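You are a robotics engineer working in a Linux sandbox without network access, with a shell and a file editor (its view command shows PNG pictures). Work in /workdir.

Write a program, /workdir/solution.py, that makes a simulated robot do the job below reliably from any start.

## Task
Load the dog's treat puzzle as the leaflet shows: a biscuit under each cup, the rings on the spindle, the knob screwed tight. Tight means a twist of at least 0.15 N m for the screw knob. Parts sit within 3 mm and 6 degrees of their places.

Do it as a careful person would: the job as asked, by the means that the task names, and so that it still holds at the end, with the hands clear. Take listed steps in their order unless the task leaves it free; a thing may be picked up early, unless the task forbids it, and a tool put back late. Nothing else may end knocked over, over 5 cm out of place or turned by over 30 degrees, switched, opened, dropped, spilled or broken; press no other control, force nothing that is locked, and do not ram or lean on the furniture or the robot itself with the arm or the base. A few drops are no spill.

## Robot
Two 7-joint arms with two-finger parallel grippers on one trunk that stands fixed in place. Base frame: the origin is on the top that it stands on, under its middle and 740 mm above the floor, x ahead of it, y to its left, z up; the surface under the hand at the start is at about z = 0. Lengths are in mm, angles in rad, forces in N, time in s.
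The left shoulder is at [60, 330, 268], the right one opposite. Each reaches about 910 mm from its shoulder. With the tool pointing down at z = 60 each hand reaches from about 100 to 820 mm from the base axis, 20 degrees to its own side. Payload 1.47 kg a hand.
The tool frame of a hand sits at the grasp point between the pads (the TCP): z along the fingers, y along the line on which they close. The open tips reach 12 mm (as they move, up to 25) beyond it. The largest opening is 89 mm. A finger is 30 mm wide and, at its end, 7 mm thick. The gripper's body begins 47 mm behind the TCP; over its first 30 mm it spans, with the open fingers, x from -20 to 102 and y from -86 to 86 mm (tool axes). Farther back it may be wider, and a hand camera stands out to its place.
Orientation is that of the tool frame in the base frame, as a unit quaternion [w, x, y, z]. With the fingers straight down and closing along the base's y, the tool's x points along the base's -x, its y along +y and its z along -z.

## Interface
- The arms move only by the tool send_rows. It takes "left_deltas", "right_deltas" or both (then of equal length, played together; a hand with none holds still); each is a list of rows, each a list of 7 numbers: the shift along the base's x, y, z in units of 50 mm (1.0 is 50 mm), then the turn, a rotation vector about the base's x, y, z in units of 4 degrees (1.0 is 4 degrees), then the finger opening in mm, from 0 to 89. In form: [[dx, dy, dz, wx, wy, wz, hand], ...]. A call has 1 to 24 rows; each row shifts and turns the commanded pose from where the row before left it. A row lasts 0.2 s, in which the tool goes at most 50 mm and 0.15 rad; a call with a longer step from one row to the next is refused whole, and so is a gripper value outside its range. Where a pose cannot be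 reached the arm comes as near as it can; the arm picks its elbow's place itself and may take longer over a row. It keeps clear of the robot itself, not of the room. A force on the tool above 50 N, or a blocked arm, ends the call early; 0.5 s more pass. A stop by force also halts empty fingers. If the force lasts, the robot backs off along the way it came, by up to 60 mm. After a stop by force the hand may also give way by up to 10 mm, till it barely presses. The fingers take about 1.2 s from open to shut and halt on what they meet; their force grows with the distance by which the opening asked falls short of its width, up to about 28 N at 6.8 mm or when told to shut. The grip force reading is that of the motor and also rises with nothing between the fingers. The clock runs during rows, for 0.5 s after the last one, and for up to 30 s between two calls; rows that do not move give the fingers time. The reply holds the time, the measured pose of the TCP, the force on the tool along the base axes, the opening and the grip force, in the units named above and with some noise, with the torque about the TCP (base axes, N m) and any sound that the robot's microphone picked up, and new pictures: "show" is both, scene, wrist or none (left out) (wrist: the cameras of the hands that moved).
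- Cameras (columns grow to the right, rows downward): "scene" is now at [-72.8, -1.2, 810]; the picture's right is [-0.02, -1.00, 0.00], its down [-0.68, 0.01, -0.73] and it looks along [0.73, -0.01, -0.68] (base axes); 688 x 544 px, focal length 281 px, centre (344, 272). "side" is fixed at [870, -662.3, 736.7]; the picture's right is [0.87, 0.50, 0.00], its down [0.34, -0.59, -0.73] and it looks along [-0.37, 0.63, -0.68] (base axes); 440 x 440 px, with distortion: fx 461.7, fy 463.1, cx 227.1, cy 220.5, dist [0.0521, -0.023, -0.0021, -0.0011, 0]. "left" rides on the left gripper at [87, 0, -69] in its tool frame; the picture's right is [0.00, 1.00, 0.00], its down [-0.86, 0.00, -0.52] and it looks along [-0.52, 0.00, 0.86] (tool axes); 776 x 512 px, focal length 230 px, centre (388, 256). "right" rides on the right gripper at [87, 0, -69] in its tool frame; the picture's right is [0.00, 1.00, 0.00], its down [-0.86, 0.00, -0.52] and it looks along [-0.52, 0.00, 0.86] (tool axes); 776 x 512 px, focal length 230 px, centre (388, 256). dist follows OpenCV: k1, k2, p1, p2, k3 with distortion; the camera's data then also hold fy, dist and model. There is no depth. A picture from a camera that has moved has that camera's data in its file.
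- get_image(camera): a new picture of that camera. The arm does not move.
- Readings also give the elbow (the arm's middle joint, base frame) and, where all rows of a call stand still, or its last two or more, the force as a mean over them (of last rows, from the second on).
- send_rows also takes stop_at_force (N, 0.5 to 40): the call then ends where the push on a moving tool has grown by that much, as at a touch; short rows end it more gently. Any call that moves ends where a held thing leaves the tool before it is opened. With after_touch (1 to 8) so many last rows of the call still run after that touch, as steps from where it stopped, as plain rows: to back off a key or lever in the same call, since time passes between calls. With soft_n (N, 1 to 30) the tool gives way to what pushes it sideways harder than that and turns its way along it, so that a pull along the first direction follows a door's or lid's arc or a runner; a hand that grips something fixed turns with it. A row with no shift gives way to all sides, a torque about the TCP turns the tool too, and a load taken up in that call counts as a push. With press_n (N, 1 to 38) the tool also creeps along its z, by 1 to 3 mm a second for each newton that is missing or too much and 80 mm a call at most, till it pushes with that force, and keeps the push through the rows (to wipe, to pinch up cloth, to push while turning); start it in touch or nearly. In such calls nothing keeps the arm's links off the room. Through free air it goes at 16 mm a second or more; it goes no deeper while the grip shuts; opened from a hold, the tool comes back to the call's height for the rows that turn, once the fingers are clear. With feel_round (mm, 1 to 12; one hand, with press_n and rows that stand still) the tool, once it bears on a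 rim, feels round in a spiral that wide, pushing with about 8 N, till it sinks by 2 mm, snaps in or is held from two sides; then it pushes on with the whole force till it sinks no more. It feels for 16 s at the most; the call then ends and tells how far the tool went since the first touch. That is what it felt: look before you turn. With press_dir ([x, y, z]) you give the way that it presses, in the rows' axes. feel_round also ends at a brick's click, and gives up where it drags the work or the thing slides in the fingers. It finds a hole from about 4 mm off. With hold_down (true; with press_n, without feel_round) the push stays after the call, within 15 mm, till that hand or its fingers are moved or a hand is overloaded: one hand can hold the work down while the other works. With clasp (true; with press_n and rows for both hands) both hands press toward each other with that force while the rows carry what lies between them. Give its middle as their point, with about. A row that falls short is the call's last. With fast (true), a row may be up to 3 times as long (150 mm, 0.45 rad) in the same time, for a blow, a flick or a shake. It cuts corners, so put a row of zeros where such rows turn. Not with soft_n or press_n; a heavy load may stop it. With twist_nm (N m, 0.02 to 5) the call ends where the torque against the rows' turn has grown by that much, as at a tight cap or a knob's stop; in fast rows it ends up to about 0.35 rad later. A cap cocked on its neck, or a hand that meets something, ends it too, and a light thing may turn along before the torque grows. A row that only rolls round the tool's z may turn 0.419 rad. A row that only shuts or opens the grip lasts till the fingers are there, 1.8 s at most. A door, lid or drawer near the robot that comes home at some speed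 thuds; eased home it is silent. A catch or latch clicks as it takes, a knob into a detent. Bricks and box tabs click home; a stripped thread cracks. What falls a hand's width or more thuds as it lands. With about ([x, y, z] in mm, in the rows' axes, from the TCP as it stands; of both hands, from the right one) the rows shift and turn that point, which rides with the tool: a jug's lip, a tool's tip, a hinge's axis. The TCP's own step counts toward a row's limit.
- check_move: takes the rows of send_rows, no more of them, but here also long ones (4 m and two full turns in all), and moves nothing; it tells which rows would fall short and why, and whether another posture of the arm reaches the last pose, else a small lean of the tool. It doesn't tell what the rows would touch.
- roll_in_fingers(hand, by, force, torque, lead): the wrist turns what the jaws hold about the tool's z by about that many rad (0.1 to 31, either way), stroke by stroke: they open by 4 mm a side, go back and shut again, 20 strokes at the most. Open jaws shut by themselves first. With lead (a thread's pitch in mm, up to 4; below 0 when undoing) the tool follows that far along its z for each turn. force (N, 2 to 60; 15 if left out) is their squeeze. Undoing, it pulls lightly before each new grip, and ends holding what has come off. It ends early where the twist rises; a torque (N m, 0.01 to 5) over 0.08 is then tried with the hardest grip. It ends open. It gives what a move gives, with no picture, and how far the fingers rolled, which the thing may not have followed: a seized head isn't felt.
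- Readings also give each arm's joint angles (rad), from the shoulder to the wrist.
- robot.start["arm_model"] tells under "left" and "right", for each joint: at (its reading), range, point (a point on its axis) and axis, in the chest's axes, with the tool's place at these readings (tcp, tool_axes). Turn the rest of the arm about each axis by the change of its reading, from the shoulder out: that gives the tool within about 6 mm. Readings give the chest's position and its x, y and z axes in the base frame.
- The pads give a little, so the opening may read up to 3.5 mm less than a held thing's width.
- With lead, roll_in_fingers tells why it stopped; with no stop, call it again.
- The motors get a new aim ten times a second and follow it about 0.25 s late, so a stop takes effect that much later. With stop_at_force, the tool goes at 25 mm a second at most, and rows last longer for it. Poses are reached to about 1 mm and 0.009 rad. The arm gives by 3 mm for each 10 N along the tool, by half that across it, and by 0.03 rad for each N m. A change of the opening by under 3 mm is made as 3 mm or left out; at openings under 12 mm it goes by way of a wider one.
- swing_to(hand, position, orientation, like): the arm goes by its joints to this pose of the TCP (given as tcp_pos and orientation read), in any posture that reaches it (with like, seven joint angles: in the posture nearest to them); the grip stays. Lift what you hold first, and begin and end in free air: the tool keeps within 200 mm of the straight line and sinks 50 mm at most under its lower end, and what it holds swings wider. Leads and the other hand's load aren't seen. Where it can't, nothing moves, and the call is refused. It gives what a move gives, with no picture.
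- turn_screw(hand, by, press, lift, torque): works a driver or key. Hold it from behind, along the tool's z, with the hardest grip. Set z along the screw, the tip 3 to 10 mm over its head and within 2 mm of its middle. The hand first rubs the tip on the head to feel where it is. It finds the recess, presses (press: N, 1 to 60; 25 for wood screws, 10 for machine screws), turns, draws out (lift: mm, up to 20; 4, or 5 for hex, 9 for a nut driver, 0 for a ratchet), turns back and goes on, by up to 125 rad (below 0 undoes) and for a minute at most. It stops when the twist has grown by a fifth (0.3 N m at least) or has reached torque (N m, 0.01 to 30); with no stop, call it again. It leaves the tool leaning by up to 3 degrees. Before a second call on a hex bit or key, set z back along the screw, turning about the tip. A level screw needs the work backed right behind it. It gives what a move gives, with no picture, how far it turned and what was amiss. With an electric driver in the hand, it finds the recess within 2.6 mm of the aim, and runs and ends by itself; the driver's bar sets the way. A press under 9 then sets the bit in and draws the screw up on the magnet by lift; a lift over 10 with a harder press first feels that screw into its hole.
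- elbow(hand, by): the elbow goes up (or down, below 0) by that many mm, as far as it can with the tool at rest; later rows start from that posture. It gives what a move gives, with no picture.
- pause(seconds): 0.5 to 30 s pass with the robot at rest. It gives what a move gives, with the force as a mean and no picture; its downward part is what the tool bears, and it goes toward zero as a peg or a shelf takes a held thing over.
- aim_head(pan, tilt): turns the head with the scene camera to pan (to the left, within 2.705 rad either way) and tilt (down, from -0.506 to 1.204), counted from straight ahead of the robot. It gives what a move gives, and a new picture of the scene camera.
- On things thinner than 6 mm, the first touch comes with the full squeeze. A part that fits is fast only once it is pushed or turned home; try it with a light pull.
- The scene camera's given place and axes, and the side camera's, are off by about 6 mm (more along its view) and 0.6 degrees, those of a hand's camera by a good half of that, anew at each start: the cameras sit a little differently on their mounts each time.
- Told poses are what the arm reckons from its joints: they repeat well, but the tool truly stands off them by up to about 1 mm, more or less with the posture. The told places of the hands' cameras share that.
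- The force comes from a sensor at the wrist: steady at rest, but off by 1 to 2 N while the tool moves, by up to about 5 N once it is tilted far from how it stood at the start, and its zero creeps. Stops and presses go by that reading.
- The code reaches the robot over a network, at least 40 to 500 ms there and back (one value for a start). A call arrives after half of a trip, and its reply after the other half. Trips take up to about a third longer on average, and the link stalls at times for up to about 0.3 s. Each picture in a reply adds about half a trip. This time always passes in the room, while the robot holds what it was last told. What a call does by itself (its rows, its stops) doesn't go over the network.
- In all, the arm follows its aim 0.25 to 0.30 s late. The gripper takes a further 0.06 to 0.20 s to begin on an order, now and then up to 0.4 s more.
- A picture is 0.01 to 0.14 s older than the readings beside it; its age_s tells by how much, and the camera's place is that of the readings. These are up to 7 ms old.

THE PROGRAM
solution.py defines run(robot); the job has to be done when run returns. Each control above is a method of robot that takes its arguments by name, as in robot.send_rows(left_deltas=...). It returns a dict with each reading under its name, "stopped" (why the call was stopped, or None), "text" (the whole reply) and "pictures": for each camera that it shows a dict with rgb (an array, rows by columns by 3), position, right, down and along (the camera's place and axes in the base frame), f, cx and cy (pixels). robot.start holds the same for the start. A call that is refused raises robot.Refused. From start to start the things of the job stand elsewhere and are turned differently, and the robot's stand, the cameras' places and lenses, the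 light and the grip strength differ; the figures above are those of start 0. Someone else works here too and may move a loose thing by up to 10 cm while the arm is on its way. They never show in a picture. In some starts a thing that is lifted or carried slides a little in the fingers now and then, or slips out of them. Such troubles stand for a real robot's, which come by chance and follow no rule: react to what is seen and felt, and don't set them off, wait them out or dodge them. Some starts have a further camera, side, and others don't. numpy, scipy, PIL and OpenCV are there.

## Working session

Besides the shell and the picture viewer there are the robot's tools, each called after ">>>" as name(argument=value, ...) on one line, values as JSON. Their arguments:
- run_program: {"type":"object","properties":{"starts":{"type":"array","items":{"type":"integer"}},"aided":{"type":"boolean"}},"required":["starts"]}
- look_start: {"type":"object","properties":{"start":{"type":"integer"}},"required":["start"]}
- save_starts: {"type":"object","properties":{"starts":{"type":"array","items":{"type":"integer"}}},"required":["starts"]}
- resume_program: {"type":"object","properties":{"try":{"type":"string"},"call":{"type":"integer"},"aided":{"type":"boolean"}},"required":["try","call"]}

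Start 0 reads:
clock: 0.0
left_tcp_pos: [366.8, 136.8, 337.1]
left_orientation: [0.0, 0.001, 1.0, 0.0]
left_contact_force: [0.0, 0.0, 0.0]
left_moment: [0.01, 0.0, 0.0]
left_width: 88.8
left_grasp_force: 0.1
left_joint angles: [1.07, -0.433, -0.401, 2.11, -0.166, 1.436, -2.417]
left_elbow: [40.1, 408.8, 553.9]
right_tcp_pos: [382.8, -259.4, 342.0]
right_orientation: [0.001, -0.001, 1.0, 0.0]
right_contact_force: [-0.1, 0.0, -0.1]
right_moment: [0.0, -0.02, 0.0]
right_width: 88.8
right_grasp_force: 0.0
right_joint angles: [1.293, -0.759, -0.714, 2.154, -0.469, 1.604, -2.428]
right_elbow: [46.1, -506.0, 507.9]
chest position: [-0.0, -0.1, 268.0]
chest axes: [[1.0, -0.0004, 0.0], [0.0004, 1.0, 0.0], [0.0, 0.0, 1.0]]
head pan, tilt: [-0.014, 0.75]
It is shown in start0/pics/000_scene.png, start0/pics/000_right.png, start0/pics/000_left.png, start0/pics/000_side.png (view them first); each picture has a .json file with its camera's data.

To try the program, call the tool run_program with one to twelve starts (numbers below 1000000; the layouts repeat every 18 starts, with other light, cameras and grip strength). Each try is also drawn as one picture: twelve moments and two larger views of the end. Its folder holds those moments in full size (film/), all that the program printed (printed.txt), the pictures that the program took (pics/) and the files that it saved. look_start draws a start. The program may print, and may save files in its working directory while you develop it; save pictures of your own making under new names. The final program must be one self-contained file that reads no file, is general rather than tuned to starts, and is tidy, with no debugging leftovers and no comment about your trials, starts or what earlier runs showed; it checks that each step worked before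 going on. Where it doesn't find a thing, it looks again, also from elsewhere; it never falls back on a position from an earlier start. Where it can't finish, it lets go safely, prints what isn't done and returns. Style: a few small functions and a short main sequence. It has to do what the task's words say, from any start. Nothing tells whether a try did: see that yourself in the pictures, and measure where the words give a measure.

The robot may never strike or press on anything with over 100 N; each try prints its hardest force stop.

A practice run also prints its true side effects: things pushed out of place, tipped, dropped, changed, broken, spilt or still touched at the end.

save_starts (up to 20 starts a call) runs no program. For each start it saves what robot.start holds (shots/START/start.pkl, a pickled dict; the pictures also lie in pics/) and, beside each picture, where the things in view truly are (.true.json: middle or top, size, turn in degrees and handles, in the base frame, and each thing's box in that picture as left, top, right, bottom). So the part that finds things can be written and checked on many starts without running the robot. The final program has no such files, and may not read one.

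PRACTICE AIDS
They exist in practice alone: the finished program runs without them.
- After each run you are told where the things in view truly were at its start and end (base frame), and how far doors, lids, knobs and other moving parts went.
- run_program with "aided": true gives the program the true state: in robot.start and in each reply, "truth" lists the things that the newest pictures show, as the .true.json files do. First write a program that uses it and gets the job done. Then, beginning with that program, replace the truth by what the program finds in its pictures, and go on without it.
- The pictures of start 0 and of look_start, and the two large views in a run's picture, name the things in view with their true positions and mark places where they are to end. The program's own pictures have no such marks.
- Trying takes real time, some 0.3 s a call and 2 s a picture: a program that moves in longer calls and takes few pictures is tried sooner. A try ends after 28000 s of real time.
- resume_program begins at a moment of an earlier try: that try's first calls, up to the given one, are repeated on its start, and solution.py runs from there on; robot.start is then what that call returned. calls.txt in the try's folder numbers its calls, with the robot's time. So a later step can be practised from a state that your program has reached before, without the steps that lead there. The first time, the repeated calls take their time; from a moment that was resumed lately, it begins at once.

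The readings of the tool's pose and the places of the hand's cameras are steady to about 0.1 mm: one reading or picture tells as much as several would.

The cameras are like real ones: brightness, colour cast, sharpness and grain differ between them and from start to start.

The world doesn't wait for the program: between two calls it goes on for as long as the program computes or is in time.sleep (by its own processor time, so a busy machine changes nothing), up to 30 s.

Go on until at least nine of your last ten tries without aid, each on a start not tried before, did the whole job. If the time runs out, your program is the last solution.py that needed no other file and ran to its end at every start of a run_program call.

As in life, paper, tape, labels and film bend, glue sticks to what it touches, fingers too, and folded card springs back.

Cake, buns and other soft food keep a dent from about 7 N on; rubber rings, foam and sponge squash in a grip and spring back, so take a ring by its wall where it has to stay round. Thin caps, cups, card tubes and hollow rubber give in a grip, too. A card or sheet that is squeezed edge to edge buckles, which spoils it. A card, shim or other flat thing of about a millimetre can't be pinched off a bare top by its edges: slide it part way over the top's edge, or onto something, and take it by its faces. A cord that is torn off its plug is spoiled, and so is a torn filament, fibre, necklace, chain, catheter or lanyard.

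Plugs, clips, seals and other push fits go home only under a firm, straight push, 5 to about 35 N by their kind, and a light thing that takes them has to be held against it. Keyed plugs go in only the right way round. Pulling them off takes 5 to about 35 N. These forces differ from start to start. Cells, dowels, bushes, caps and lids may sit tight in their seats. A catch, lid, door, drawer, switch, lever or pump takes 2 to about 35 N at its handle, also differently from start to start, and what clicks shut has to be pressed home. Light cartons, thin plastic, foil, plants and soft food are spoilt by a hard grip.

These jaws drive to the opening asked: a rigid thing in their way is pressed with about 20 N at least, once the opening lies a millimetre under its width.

```bash
cd /workdir; ls -laR . | head -50; cat start0/pics/*.json; nproc; python3 -V
```

```text
.:
total 16
drwxr-xr-x  4 agent agent 4096 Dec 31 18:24 .
drwxr-xr-x 22 root  root  4096 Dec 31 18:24 ..
drwxr-xr-x  2 agent agent 4096 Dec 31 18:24 pics
drwxr-xr-x  3 agent agent 4096 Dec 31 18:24 start0

./pics:
total 8
drwxr-xr-x 2 agent agent 4096 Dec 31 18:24 .
drwxr-xr-x 4 agent agent 4096 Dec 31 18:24 ..

./start0:
total 12
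drwxr-xr-x 3 agent agent 4096 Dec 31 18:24 .
drwxr-xr-x 4 agent agent 4096 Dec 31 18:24 ..
drwxr-xr-x 2 agent agent 4096 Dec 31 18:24 pics

./start0/pics:
total 2032
drwxr-xr-x 2 agent agent   4096 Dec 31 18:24 .
drwxr-xr-x 3 agent agent   4096 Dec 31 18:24 ..
-rw-r--r-- 1 agent agent    192 Jan  1  1970 000_left.json
-rw-r--r-- 1 agent agent 608844 Jan  1  1970 000_left.png
-rw-r--r-- 1 agent agent    194 Jan  1  1970 000_right.json
-rw-r--r-- 1 agent agent 598570 Jan  1  1970 000_right.png
-rw-r--r-- 1 agent agent    195 Jan  1  1970 000_scene.json
-rw-r--r-- 1 agent agent 520128 Jan  1  1970 000_scene.png
-rw-r--r-- 1 agent agent    270 Jan  1  1970 000_side.json
-rw-r--r-- 1 agent agent 322226 Jan  1  1970 000_side.png
{"position": [281.5, 135.8, 405.1], "right": [-0.0004, 1.0, 0.0009], "down": [0.8564, -0.0001, 0.5162], "along": [0.5162, 0.001, -0.8564], "f": 229.6, "cx": 388.0, "cy": 256.0, "age_s": 0.032}{"position": [296.0, -260.6, 411.0], "right": [-0.0026, 1.0, -0.0003], "down": [0.8555, 0.0025, 0.5177], "along": [0.5177, 0.0011, -0.8555], "f": 229.6, "cx": 388.0, "cy": 256.0, "age_s": 0.049}{"position": [-72.8, -1.2, 810.0], "right": [-0.0152, -0.9999, 0.0], "down": [-0.6815, 0.0104, -0.7317], "along": [0.7316, -0.0111, -0.6816], "f": 281.0, "cx": 344.0, "cy": 272.0, "age_s": 0.022}{"position": [870.0, -662.3, 736.7], "right": [0.866, 0.5, 0.0], "down": [0.3411, -0.5909, -0.7311], "along": [-0.3655, 0.6331, -0.6823], "f": 461.7, "cx": 227.1, "cy": 220.5, "fy": 463.1, "dist": [0.0521, -0.023, -0.0021, -0.0011, 0], "model": "radial", "age_s": 0.049}2
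Python 3.13.15
```

View /workdir/start0/pics/000_scene.png

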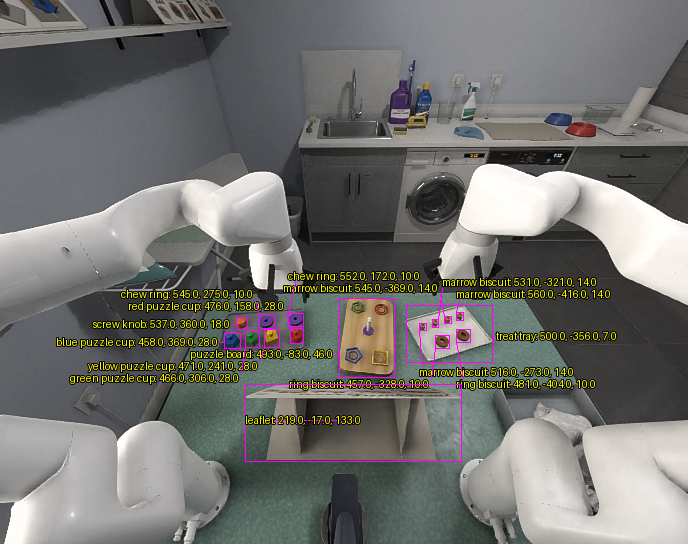

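View /workdir/start0/pics/000_right.png

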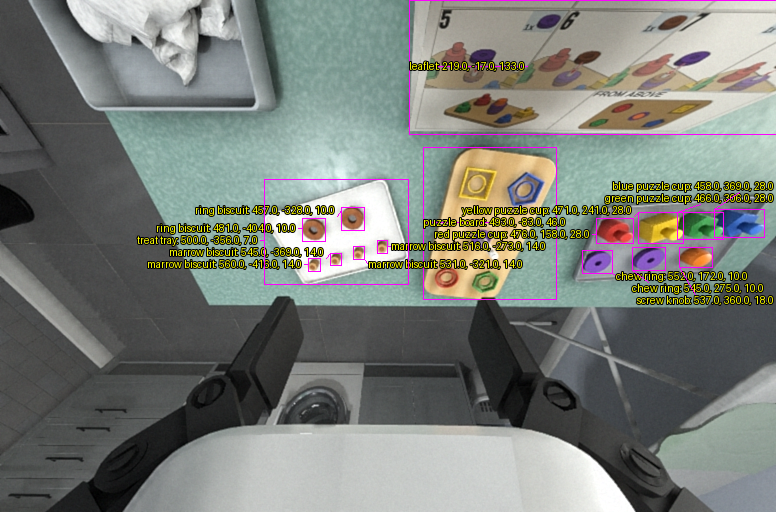

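View /workdir/start0/pics/000_left.png

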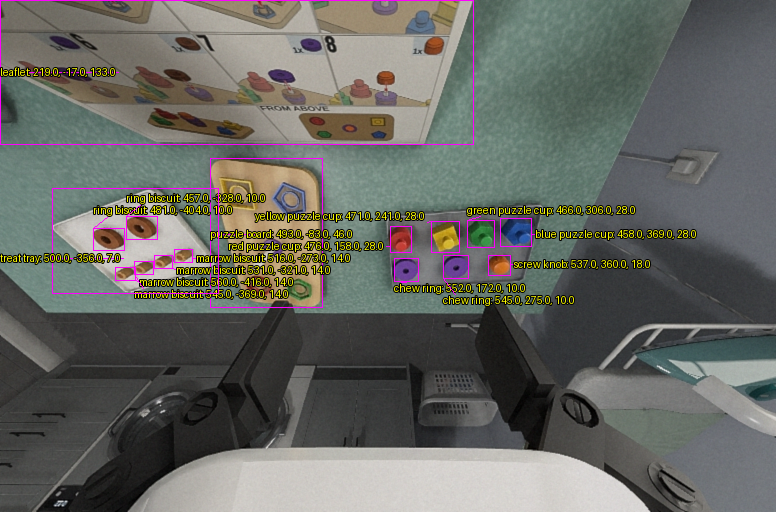

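View /workdir/start0/pics/000_side.png

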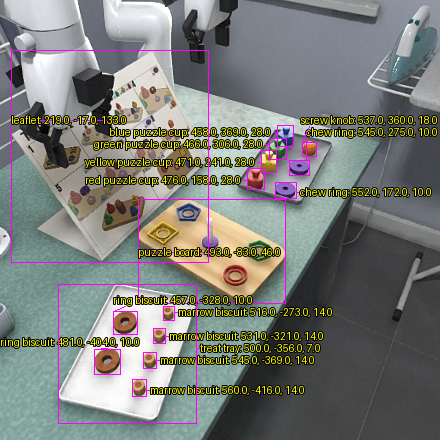

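>>> save_starts(starts=[0,1,2,3,4,5,6,7,8,9,10,11,12,13,14,15,16,17])

```text
shots/0: start.pkl, pics/000_scene.true.json, pics/000_right.true.json, pics/000_left.true.json, pics/000_side.true.json
shots/1: start.pkl, pics/000_scene.true.json, pics/000_right.true.json, pics/000_left.true.json, pics/000_side.true.json
shots/2: start.pkl, pics/000_scene.true.json, pics/000_right.true.json, pics/000_left.true.json, pics/000_side.true.json
shots/3: start.pkl, pics/000_scene.true.json, pics/000_right.true.json, pics/000_left.true.json, pics/000_side.true.json
shots/4: start.pkl, pics/000_scene.true.json, pics/000_right.true.json, pics/000_left.true.json, pics/000_side.true.json
shots/5: start.pkl, pics/000_scene.true.json, pics/000_right.true.json, pics/000_left.true.json, pics/000_side.true.json
shots/6: start.pkl, pics/000_scene.true.json, pics/000_right.true.json, pics/000_left.true.json, pics/000_side.true.json
shots/7: start.pkl, pics/000_scene.true.json, pics/000_right.true.json, pics/000_left.true.json, pics/000_side.true.json
shots/8: start.pkl, pics/000_scene.true.json, pics/000_right.true.json, pics/000_left.true.json, pics/000_side.true.json
shots/9: start.pkl, pics/000_scene.true.json, pics/000_right.true.json, pics/000_left.true.json, pics/000_side.true.json
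shots/10: start.pkl, pics/000_scene.true.json, pics/000_right.true.json, pics/000_left.true.json, pics/000_side.true.json
shots/11: start.pkl, pics/000_scene.true.json, pics/000_right.true.json, pics/000_left.true.json, pics/000_side.true.json
shots/12: start.pkl, pics/000_scene.true.json, pics/000_right.true.json, pics/000_left.true.json, pics/000_side.true.json
shots/13: start.pkl, pics/000_scene.true.json, pics/000_right.true.json, pics/000_left.true.json, pics/000_side.true.json
shots/14: start.pkl, pics/000_scene.true.json, pics/000_right.true.json, pics/000_left.true.json, pics/000_side.true.json
shots/15: start.pkl, pics/000_scene.true.json, pics/000_right.true.json, pics/000_left.true.json, pics/000_side.true.json
shots/16: start.pkl, pics/000_scene.true.json, pics/000_right.true.json, pics/000_left.true.json, pics/000_side.true.json
shots/17: start.pkl, pics/000_scene.true.json, pics/000_right.true.json, pics/000_left.true.json, pics/000_side.true.json
```

```bash
cd /workdir; ls -R shots/0; cat shots/0/pics/000_scene.true.json; echo; python3 -c "
import pickle
s=pickle.load(open('shots/0/start.pkl','rb'))
for k,v in s.items():
    if k=='pictures':
        for c,p in v.items(): print(c,{a:(b if a!='rgb' else b.shape) for a,b in p.items()})
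    else: print(k,v)
"; pip list 2>/dev/null; free -g
```

```text
shots/0:
pics
start.pkl

shots/0/pics:
000_left.json
000_left.png
000_left.true.json
000_right.json
000_right.png
000_right.true.json
000_scene.json
000_scene.png
000_scene.true.json
000_side.json
000_side.png
000_side.true.json
{"time_s": 0.0, "things": [{"name": "puzzle board", "centre": [493.0, -83.0, 46.0], "size": [300.0, 170.0, 91.0], "yaw": 173.0, "tilt": 0, "foot_top_z": [0.0, 91.0], "box": [339, 298, 394, 377]}, {"name": "marrow biscuit", "centre": [560.0, -416.0, 14.0], "size": [20.0, 20.0, 20.0], "yaw": 107.0, "tilt": 0, "foot_top_z": [4.0, 24.0], "box": [456, 312, 463, 320]}, {"name": "red puzzle cup", "centre": [476.0, 158.0, 28.0], "size": [39.0, 39.0, 48.0], "yaw": 119.0, "tilt": 0, "foot_top_z": [4.0, 52.0], "box": [290, 328, 303, 343]}, {"name": "marrow biscuit", "centre": [545.0, -369.0, 14.0], "size": [20.0, 20.0, 20.0], "yaw": 107.0, "tilt": 0, "foot_top_z": [4.0, 24.0], "box": [444, 316, 451, 323]}, {"name": "yellow puzzle cup", "centre": [471.0, 241.0, 28.0], "size": [39.0, 39.0, 48.0], "yaw": 115.0, "tilt": 0, "foot_top_z": [4.0, 52.0], "box": [264, 329, 279, 347]}, {"name": "marrow biscuit", "centre": [531.0, -321.0, 14.0], "size": [20.0, 20.0, 20.0], "yaw": 107.0, "tilt": 0, "foot_top_z": [4.0, 24.0], "box": [432, 319, 438, 327]}, {"name": "green puzzle cup", "centre": [466.0, 306.0, 28.0], "size": [45.0, 39.0, 48.0], "yaw": 80.0, "tilt": 0, "foot_top_z": [4.0, 52.0], "box": [245, 331, 259, 347]}, {"name": "marrow biscuit", "centre": [516.0, -273.0, 14.0], "size": [20.0, 20.0, 20.0], "yaw": 107.0, "tilt": 0, "foot_top_z": [4.0, 24.0], "box": [419, 323, 426, 330]}, {"name": "blue puzzle cup", "centre": [458.0, 369.0, 28.0], "size": [46.0, 44.0, 48.0], "yaw": 120.0, "tilt": 0, "foot_top_z":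 [4.0, 52.0], "box": [224, 333, 240, 348]}, {"name": "ring biscuit", "centre": [481.0, -404.0, 10.0], "size": [42.0, 42.0, 12.0], "yaw": 107.0, "tilt": 0, "foot_top_z": [4.0, 16.0], "box": [456, 329, 470, 342]}, {"name": "chew ring", "centre": [552.0, 172.0, 10.0], "size": [50.0, 50.0, 12.0], "yaw": -18.0, "tilt": 0, "foot_top_z": [4.0, 16.0], "box": [288, 313, 303, 326]}, {"name": "ring biscuit", "centre": [457.0, -328.0, 10.0], "size": [42.0, 42.0, 12.0], "yaw": 107.0, "tilt": 0, "foot_top_z": [4.0, 16.0], "box": [435, 335, 449, 348]}, {"name": "chew ring", "centre": [545.0, 275.0, 10.0], "size": [50.0, 50.0, 12.0], "yaw": 95.0, "tilt": 0, "foot_top_z": [4.0, 16.0], "box": [259, 315, 274, 328]}, {"name": "screw knob", "centre": [537.0, 360.0, 18.0], "size": [36.0, 36.0, 28.0], "yaw": 95.0, "tilt": 0, "foot_top_z": [4.0, 32.0], "box": [236, 317, 247, 329]}, {"name": "leaflet", "centre": [219.0, -17.0, 133.0], "size": [420.0, 193.0, 265.0], "yaw": 89.0, "tilt": 0, "foot_top_z": [0.0, 265.0], "box": [245, 384, 461, 461]}, {"name": "treat tray", "centre": [500.0, -356.0, 7.0], "size": [240.0, 170.0, 14.0], "yaw": 107.0, "tilt": 0, "foot_top_z": [0.0, 14.0], "box": [406, 305, 492, 362]}]}
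stopped None
text clock: 0.0
left_tcp_pos: [366.8, 136.8, 337.1]
left_orientation: [0.0, 0.001, 1.0, 0.0]
left_contact_force: [0.0, 0.0, 0.0]
left_moment: [0.01, 0.0, 0.0]
left_width: 88.8
left_grasp_force: 0.1
left_joint angles: [1.07, -0.433, -0.401, 2.11, -0.166, 1.436, -2.417]
left_elbow: [40.1, 408.8, 553.9]
right_tcp_pos: [382.8, -259.4, 342.0]
right_orientation: [0.001, -0.001, 1.0, 0.0]
right_contact_force: [-0.1, 0.0, -0.1]
right_moment: [0.0, -0.02, 0.0]
right_width: 88.8
right_grasp_force: 0.0
right_joint angles: [1.293, -0.759, -0.714, 2.154, -0.469, 1.604, -2.428]
right_elbow: [46.1, -506.0, 507.9]
chest position: [-0.0, -0.1, 268.0]
chest axes: [[1.0, -0.0004, 0.0], [0.0004, 1.0, 0.0], [0.0, 0.0, 1.0]]
head pan, tilt: [-0.014, 0.75]
clock 0.0
left_tcp_pos [366.8, 136.8, 337.1]
left_orientation [0.0, 0.001, 1.0, 0.0]
left_contact_force [0.0, 0.0, 0.0]
left_moment [0.01, 0.0, 0.0]
left_width 88.8
left_grasp_force 0.1
left_joint angles [1.07, -0.433, -0.401, 2.11, -0.166, 1.436, -2.417]
left_elbow [40.1, 408.8, 553.9]
right_tcp_pos [382.8, -259.4, 342.0]
right_orientation [0.001, -0.001, 1.0, 0.0]
right_contact_force [-0.1, 0.0, -0.1]
right_moment [0.0, -0.02, 0.0]
right_width 88.8
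right_grasp_force 0.0
right_joint angles [1.293, -0.759, -0.714, 2.154, -0.469, 1.604, -2.428]
right_elbow [46.1, -506.0, 507.9]
chest position [-0.0, -0.1, 268.0]
chest axes [[1.0, -0.0004, 0.0], [0.0004, 1.0, 0.0], [0.0, 0.0, 1.0]]
head pan, tilt [-0.014, 0.75]
scene {'position': array([-72.8,  -1.2, 810. ]), 'right': array([-0.0152, -0.9999,  0.    ]), 'down': array([-0.6815,  0.0104, -0.7317]), 'along': array([ 0.7316, -0.0111, -0.6816]), 'f': 281.0, 'cx': 344.0, 'cy': 272.0, 'age_s': 0.022, 'rgb': (544, 688, 3)}
right {'position': array([ 296. , -260.6,  411. ]), 'right': array([-2.6e-03,  1.0e+00, -3.0e-04]), 'down': array([0.8555, 0.0025, 0.5177]), 'along': array([ 0.5177,  0.0011, -0.8555]), 'f': 229.6, 'cx': 388.0, 'cy': 256.0, 'age_s': 0.049, 'rgb': (512, 776, 3)}
left {'position': array([281.5, 135.8, 405.1]), 'right': array([-4.e-04,  1.e+00,  9.e-04]), 'down': array([ 8.564e-01, -1.000e-04,  5.162e-01]), 'along': array([ 0.5162,  0.001 , -0.8564]), 'f': 229.6, 'cx': 388.0, 'cy': 256.0, 'age_s': 0.032, 'rgb': (512, 776, 3)}
side {'position': array([ 870. , -662.3,  736.7]), 'right': array([0.866, 0.5  , 0.   ]), 'down': array([ 0.3411, -0.5909, -0.7311]), 'along': array([-0.3655,  0.6331, -0.6823]), 'f': 461.7, 'cx': 227.1, 'cy': 220.5, 'fy': 463.1, 'dist': array([ 0.0521, -0.023 , -0.0021, -0.0011,  0.    ]), 'model': 'radial', 'age_s': 0.049, 'rgb': (440, 440, 3)}
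arm_model {'left': {'at': [1.06971, -0.43371, -0.4009, 2.11028, -0.16598, 1.4371, -2.41746], 'range': [[-3.05433, 3.05433], [-2.02458, 2.05949], [-3.05433, 3.05433], [-0.05236, 3.15905], [-3.05433, 3.05433], [-1.65806, 3.10669], [-3.05433, 3.05433]], 'point': [[60.0, 330.0, 0.0], [60.0, 330.0, 0.0], [0.9, 438.0, 265.9], [39.9, 409.4, 286.2], [310.1, 187.1, 316.0], [310.1, 187.1, 316.0], [366.9, 136.7, 218.9]], 'axis': [[0.0, 0.0, -1.0], [0.8771, 0.4804, 0.0], [0.2019, -0.3685, -0.9074], [0.6373, 0.7529, -0.164], [-0.7418, 0.6571, 0.1342], [0.6631, 0.7485, -0.0002], [0.0008, -0.0004, 1.0]], 'slides': [False, False, False, False, False, False, False], 'tcp': [366.8, 136.8, 69.1], 'tool_axes': [[-1.0, 0.0007, 0.0008], [0.0007, 1.0, 0.0004], [-0.0008, 0.0004, -1.0]]}, 'right': {'at': [1.29381, -0.75922, -0.71384, 2.15443, -0.46862, 1.60466, -2.42775], 'range': [[-3.05433, 3.05433], [-2.02458, 2.05949], [-3.05433, 3.05433], [-0.05236, 3.15905], [-3.05433, 3.05433], [-1.65806, 3.10669], [-3.05433, 3.05433]], 'point': [[60.0, -330.0, 0.0], [60.0, -330.0, 0.0], [4.8, -524.0, 212.6], [45.8, -505.7, 239.9], [325.3, -309.2, 320.8], [325.3, -309.2, 320.8], [382.8, -259.4, 223.9]], 'axis': [[0.0, 0.0, 1.0], [-0.9619, 0.2735, 0.0], [-0.1883, -0.6621, 0.7254], [-0.5971, 0.6636, 0.4507], [0.7544, 0.6555, 0.0345], [-0.6558, 0.7549, -0.0008], [0.001, -0.0002, -1.0]], 'slides': [False, False, False, False, False, False, False], 'tcp': [382.9, -259.4, 74.1], 'tool_axes': [[-1.0, -0.0014, -0.0009], [-0.0014, 1.0, -0.0002], [0.001, -0.0002, -1.0]]}}
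               total        used        free      shared  buff/cache   available
Mem:               3           0           3           0           0           3
Swap:              0           0           0
```

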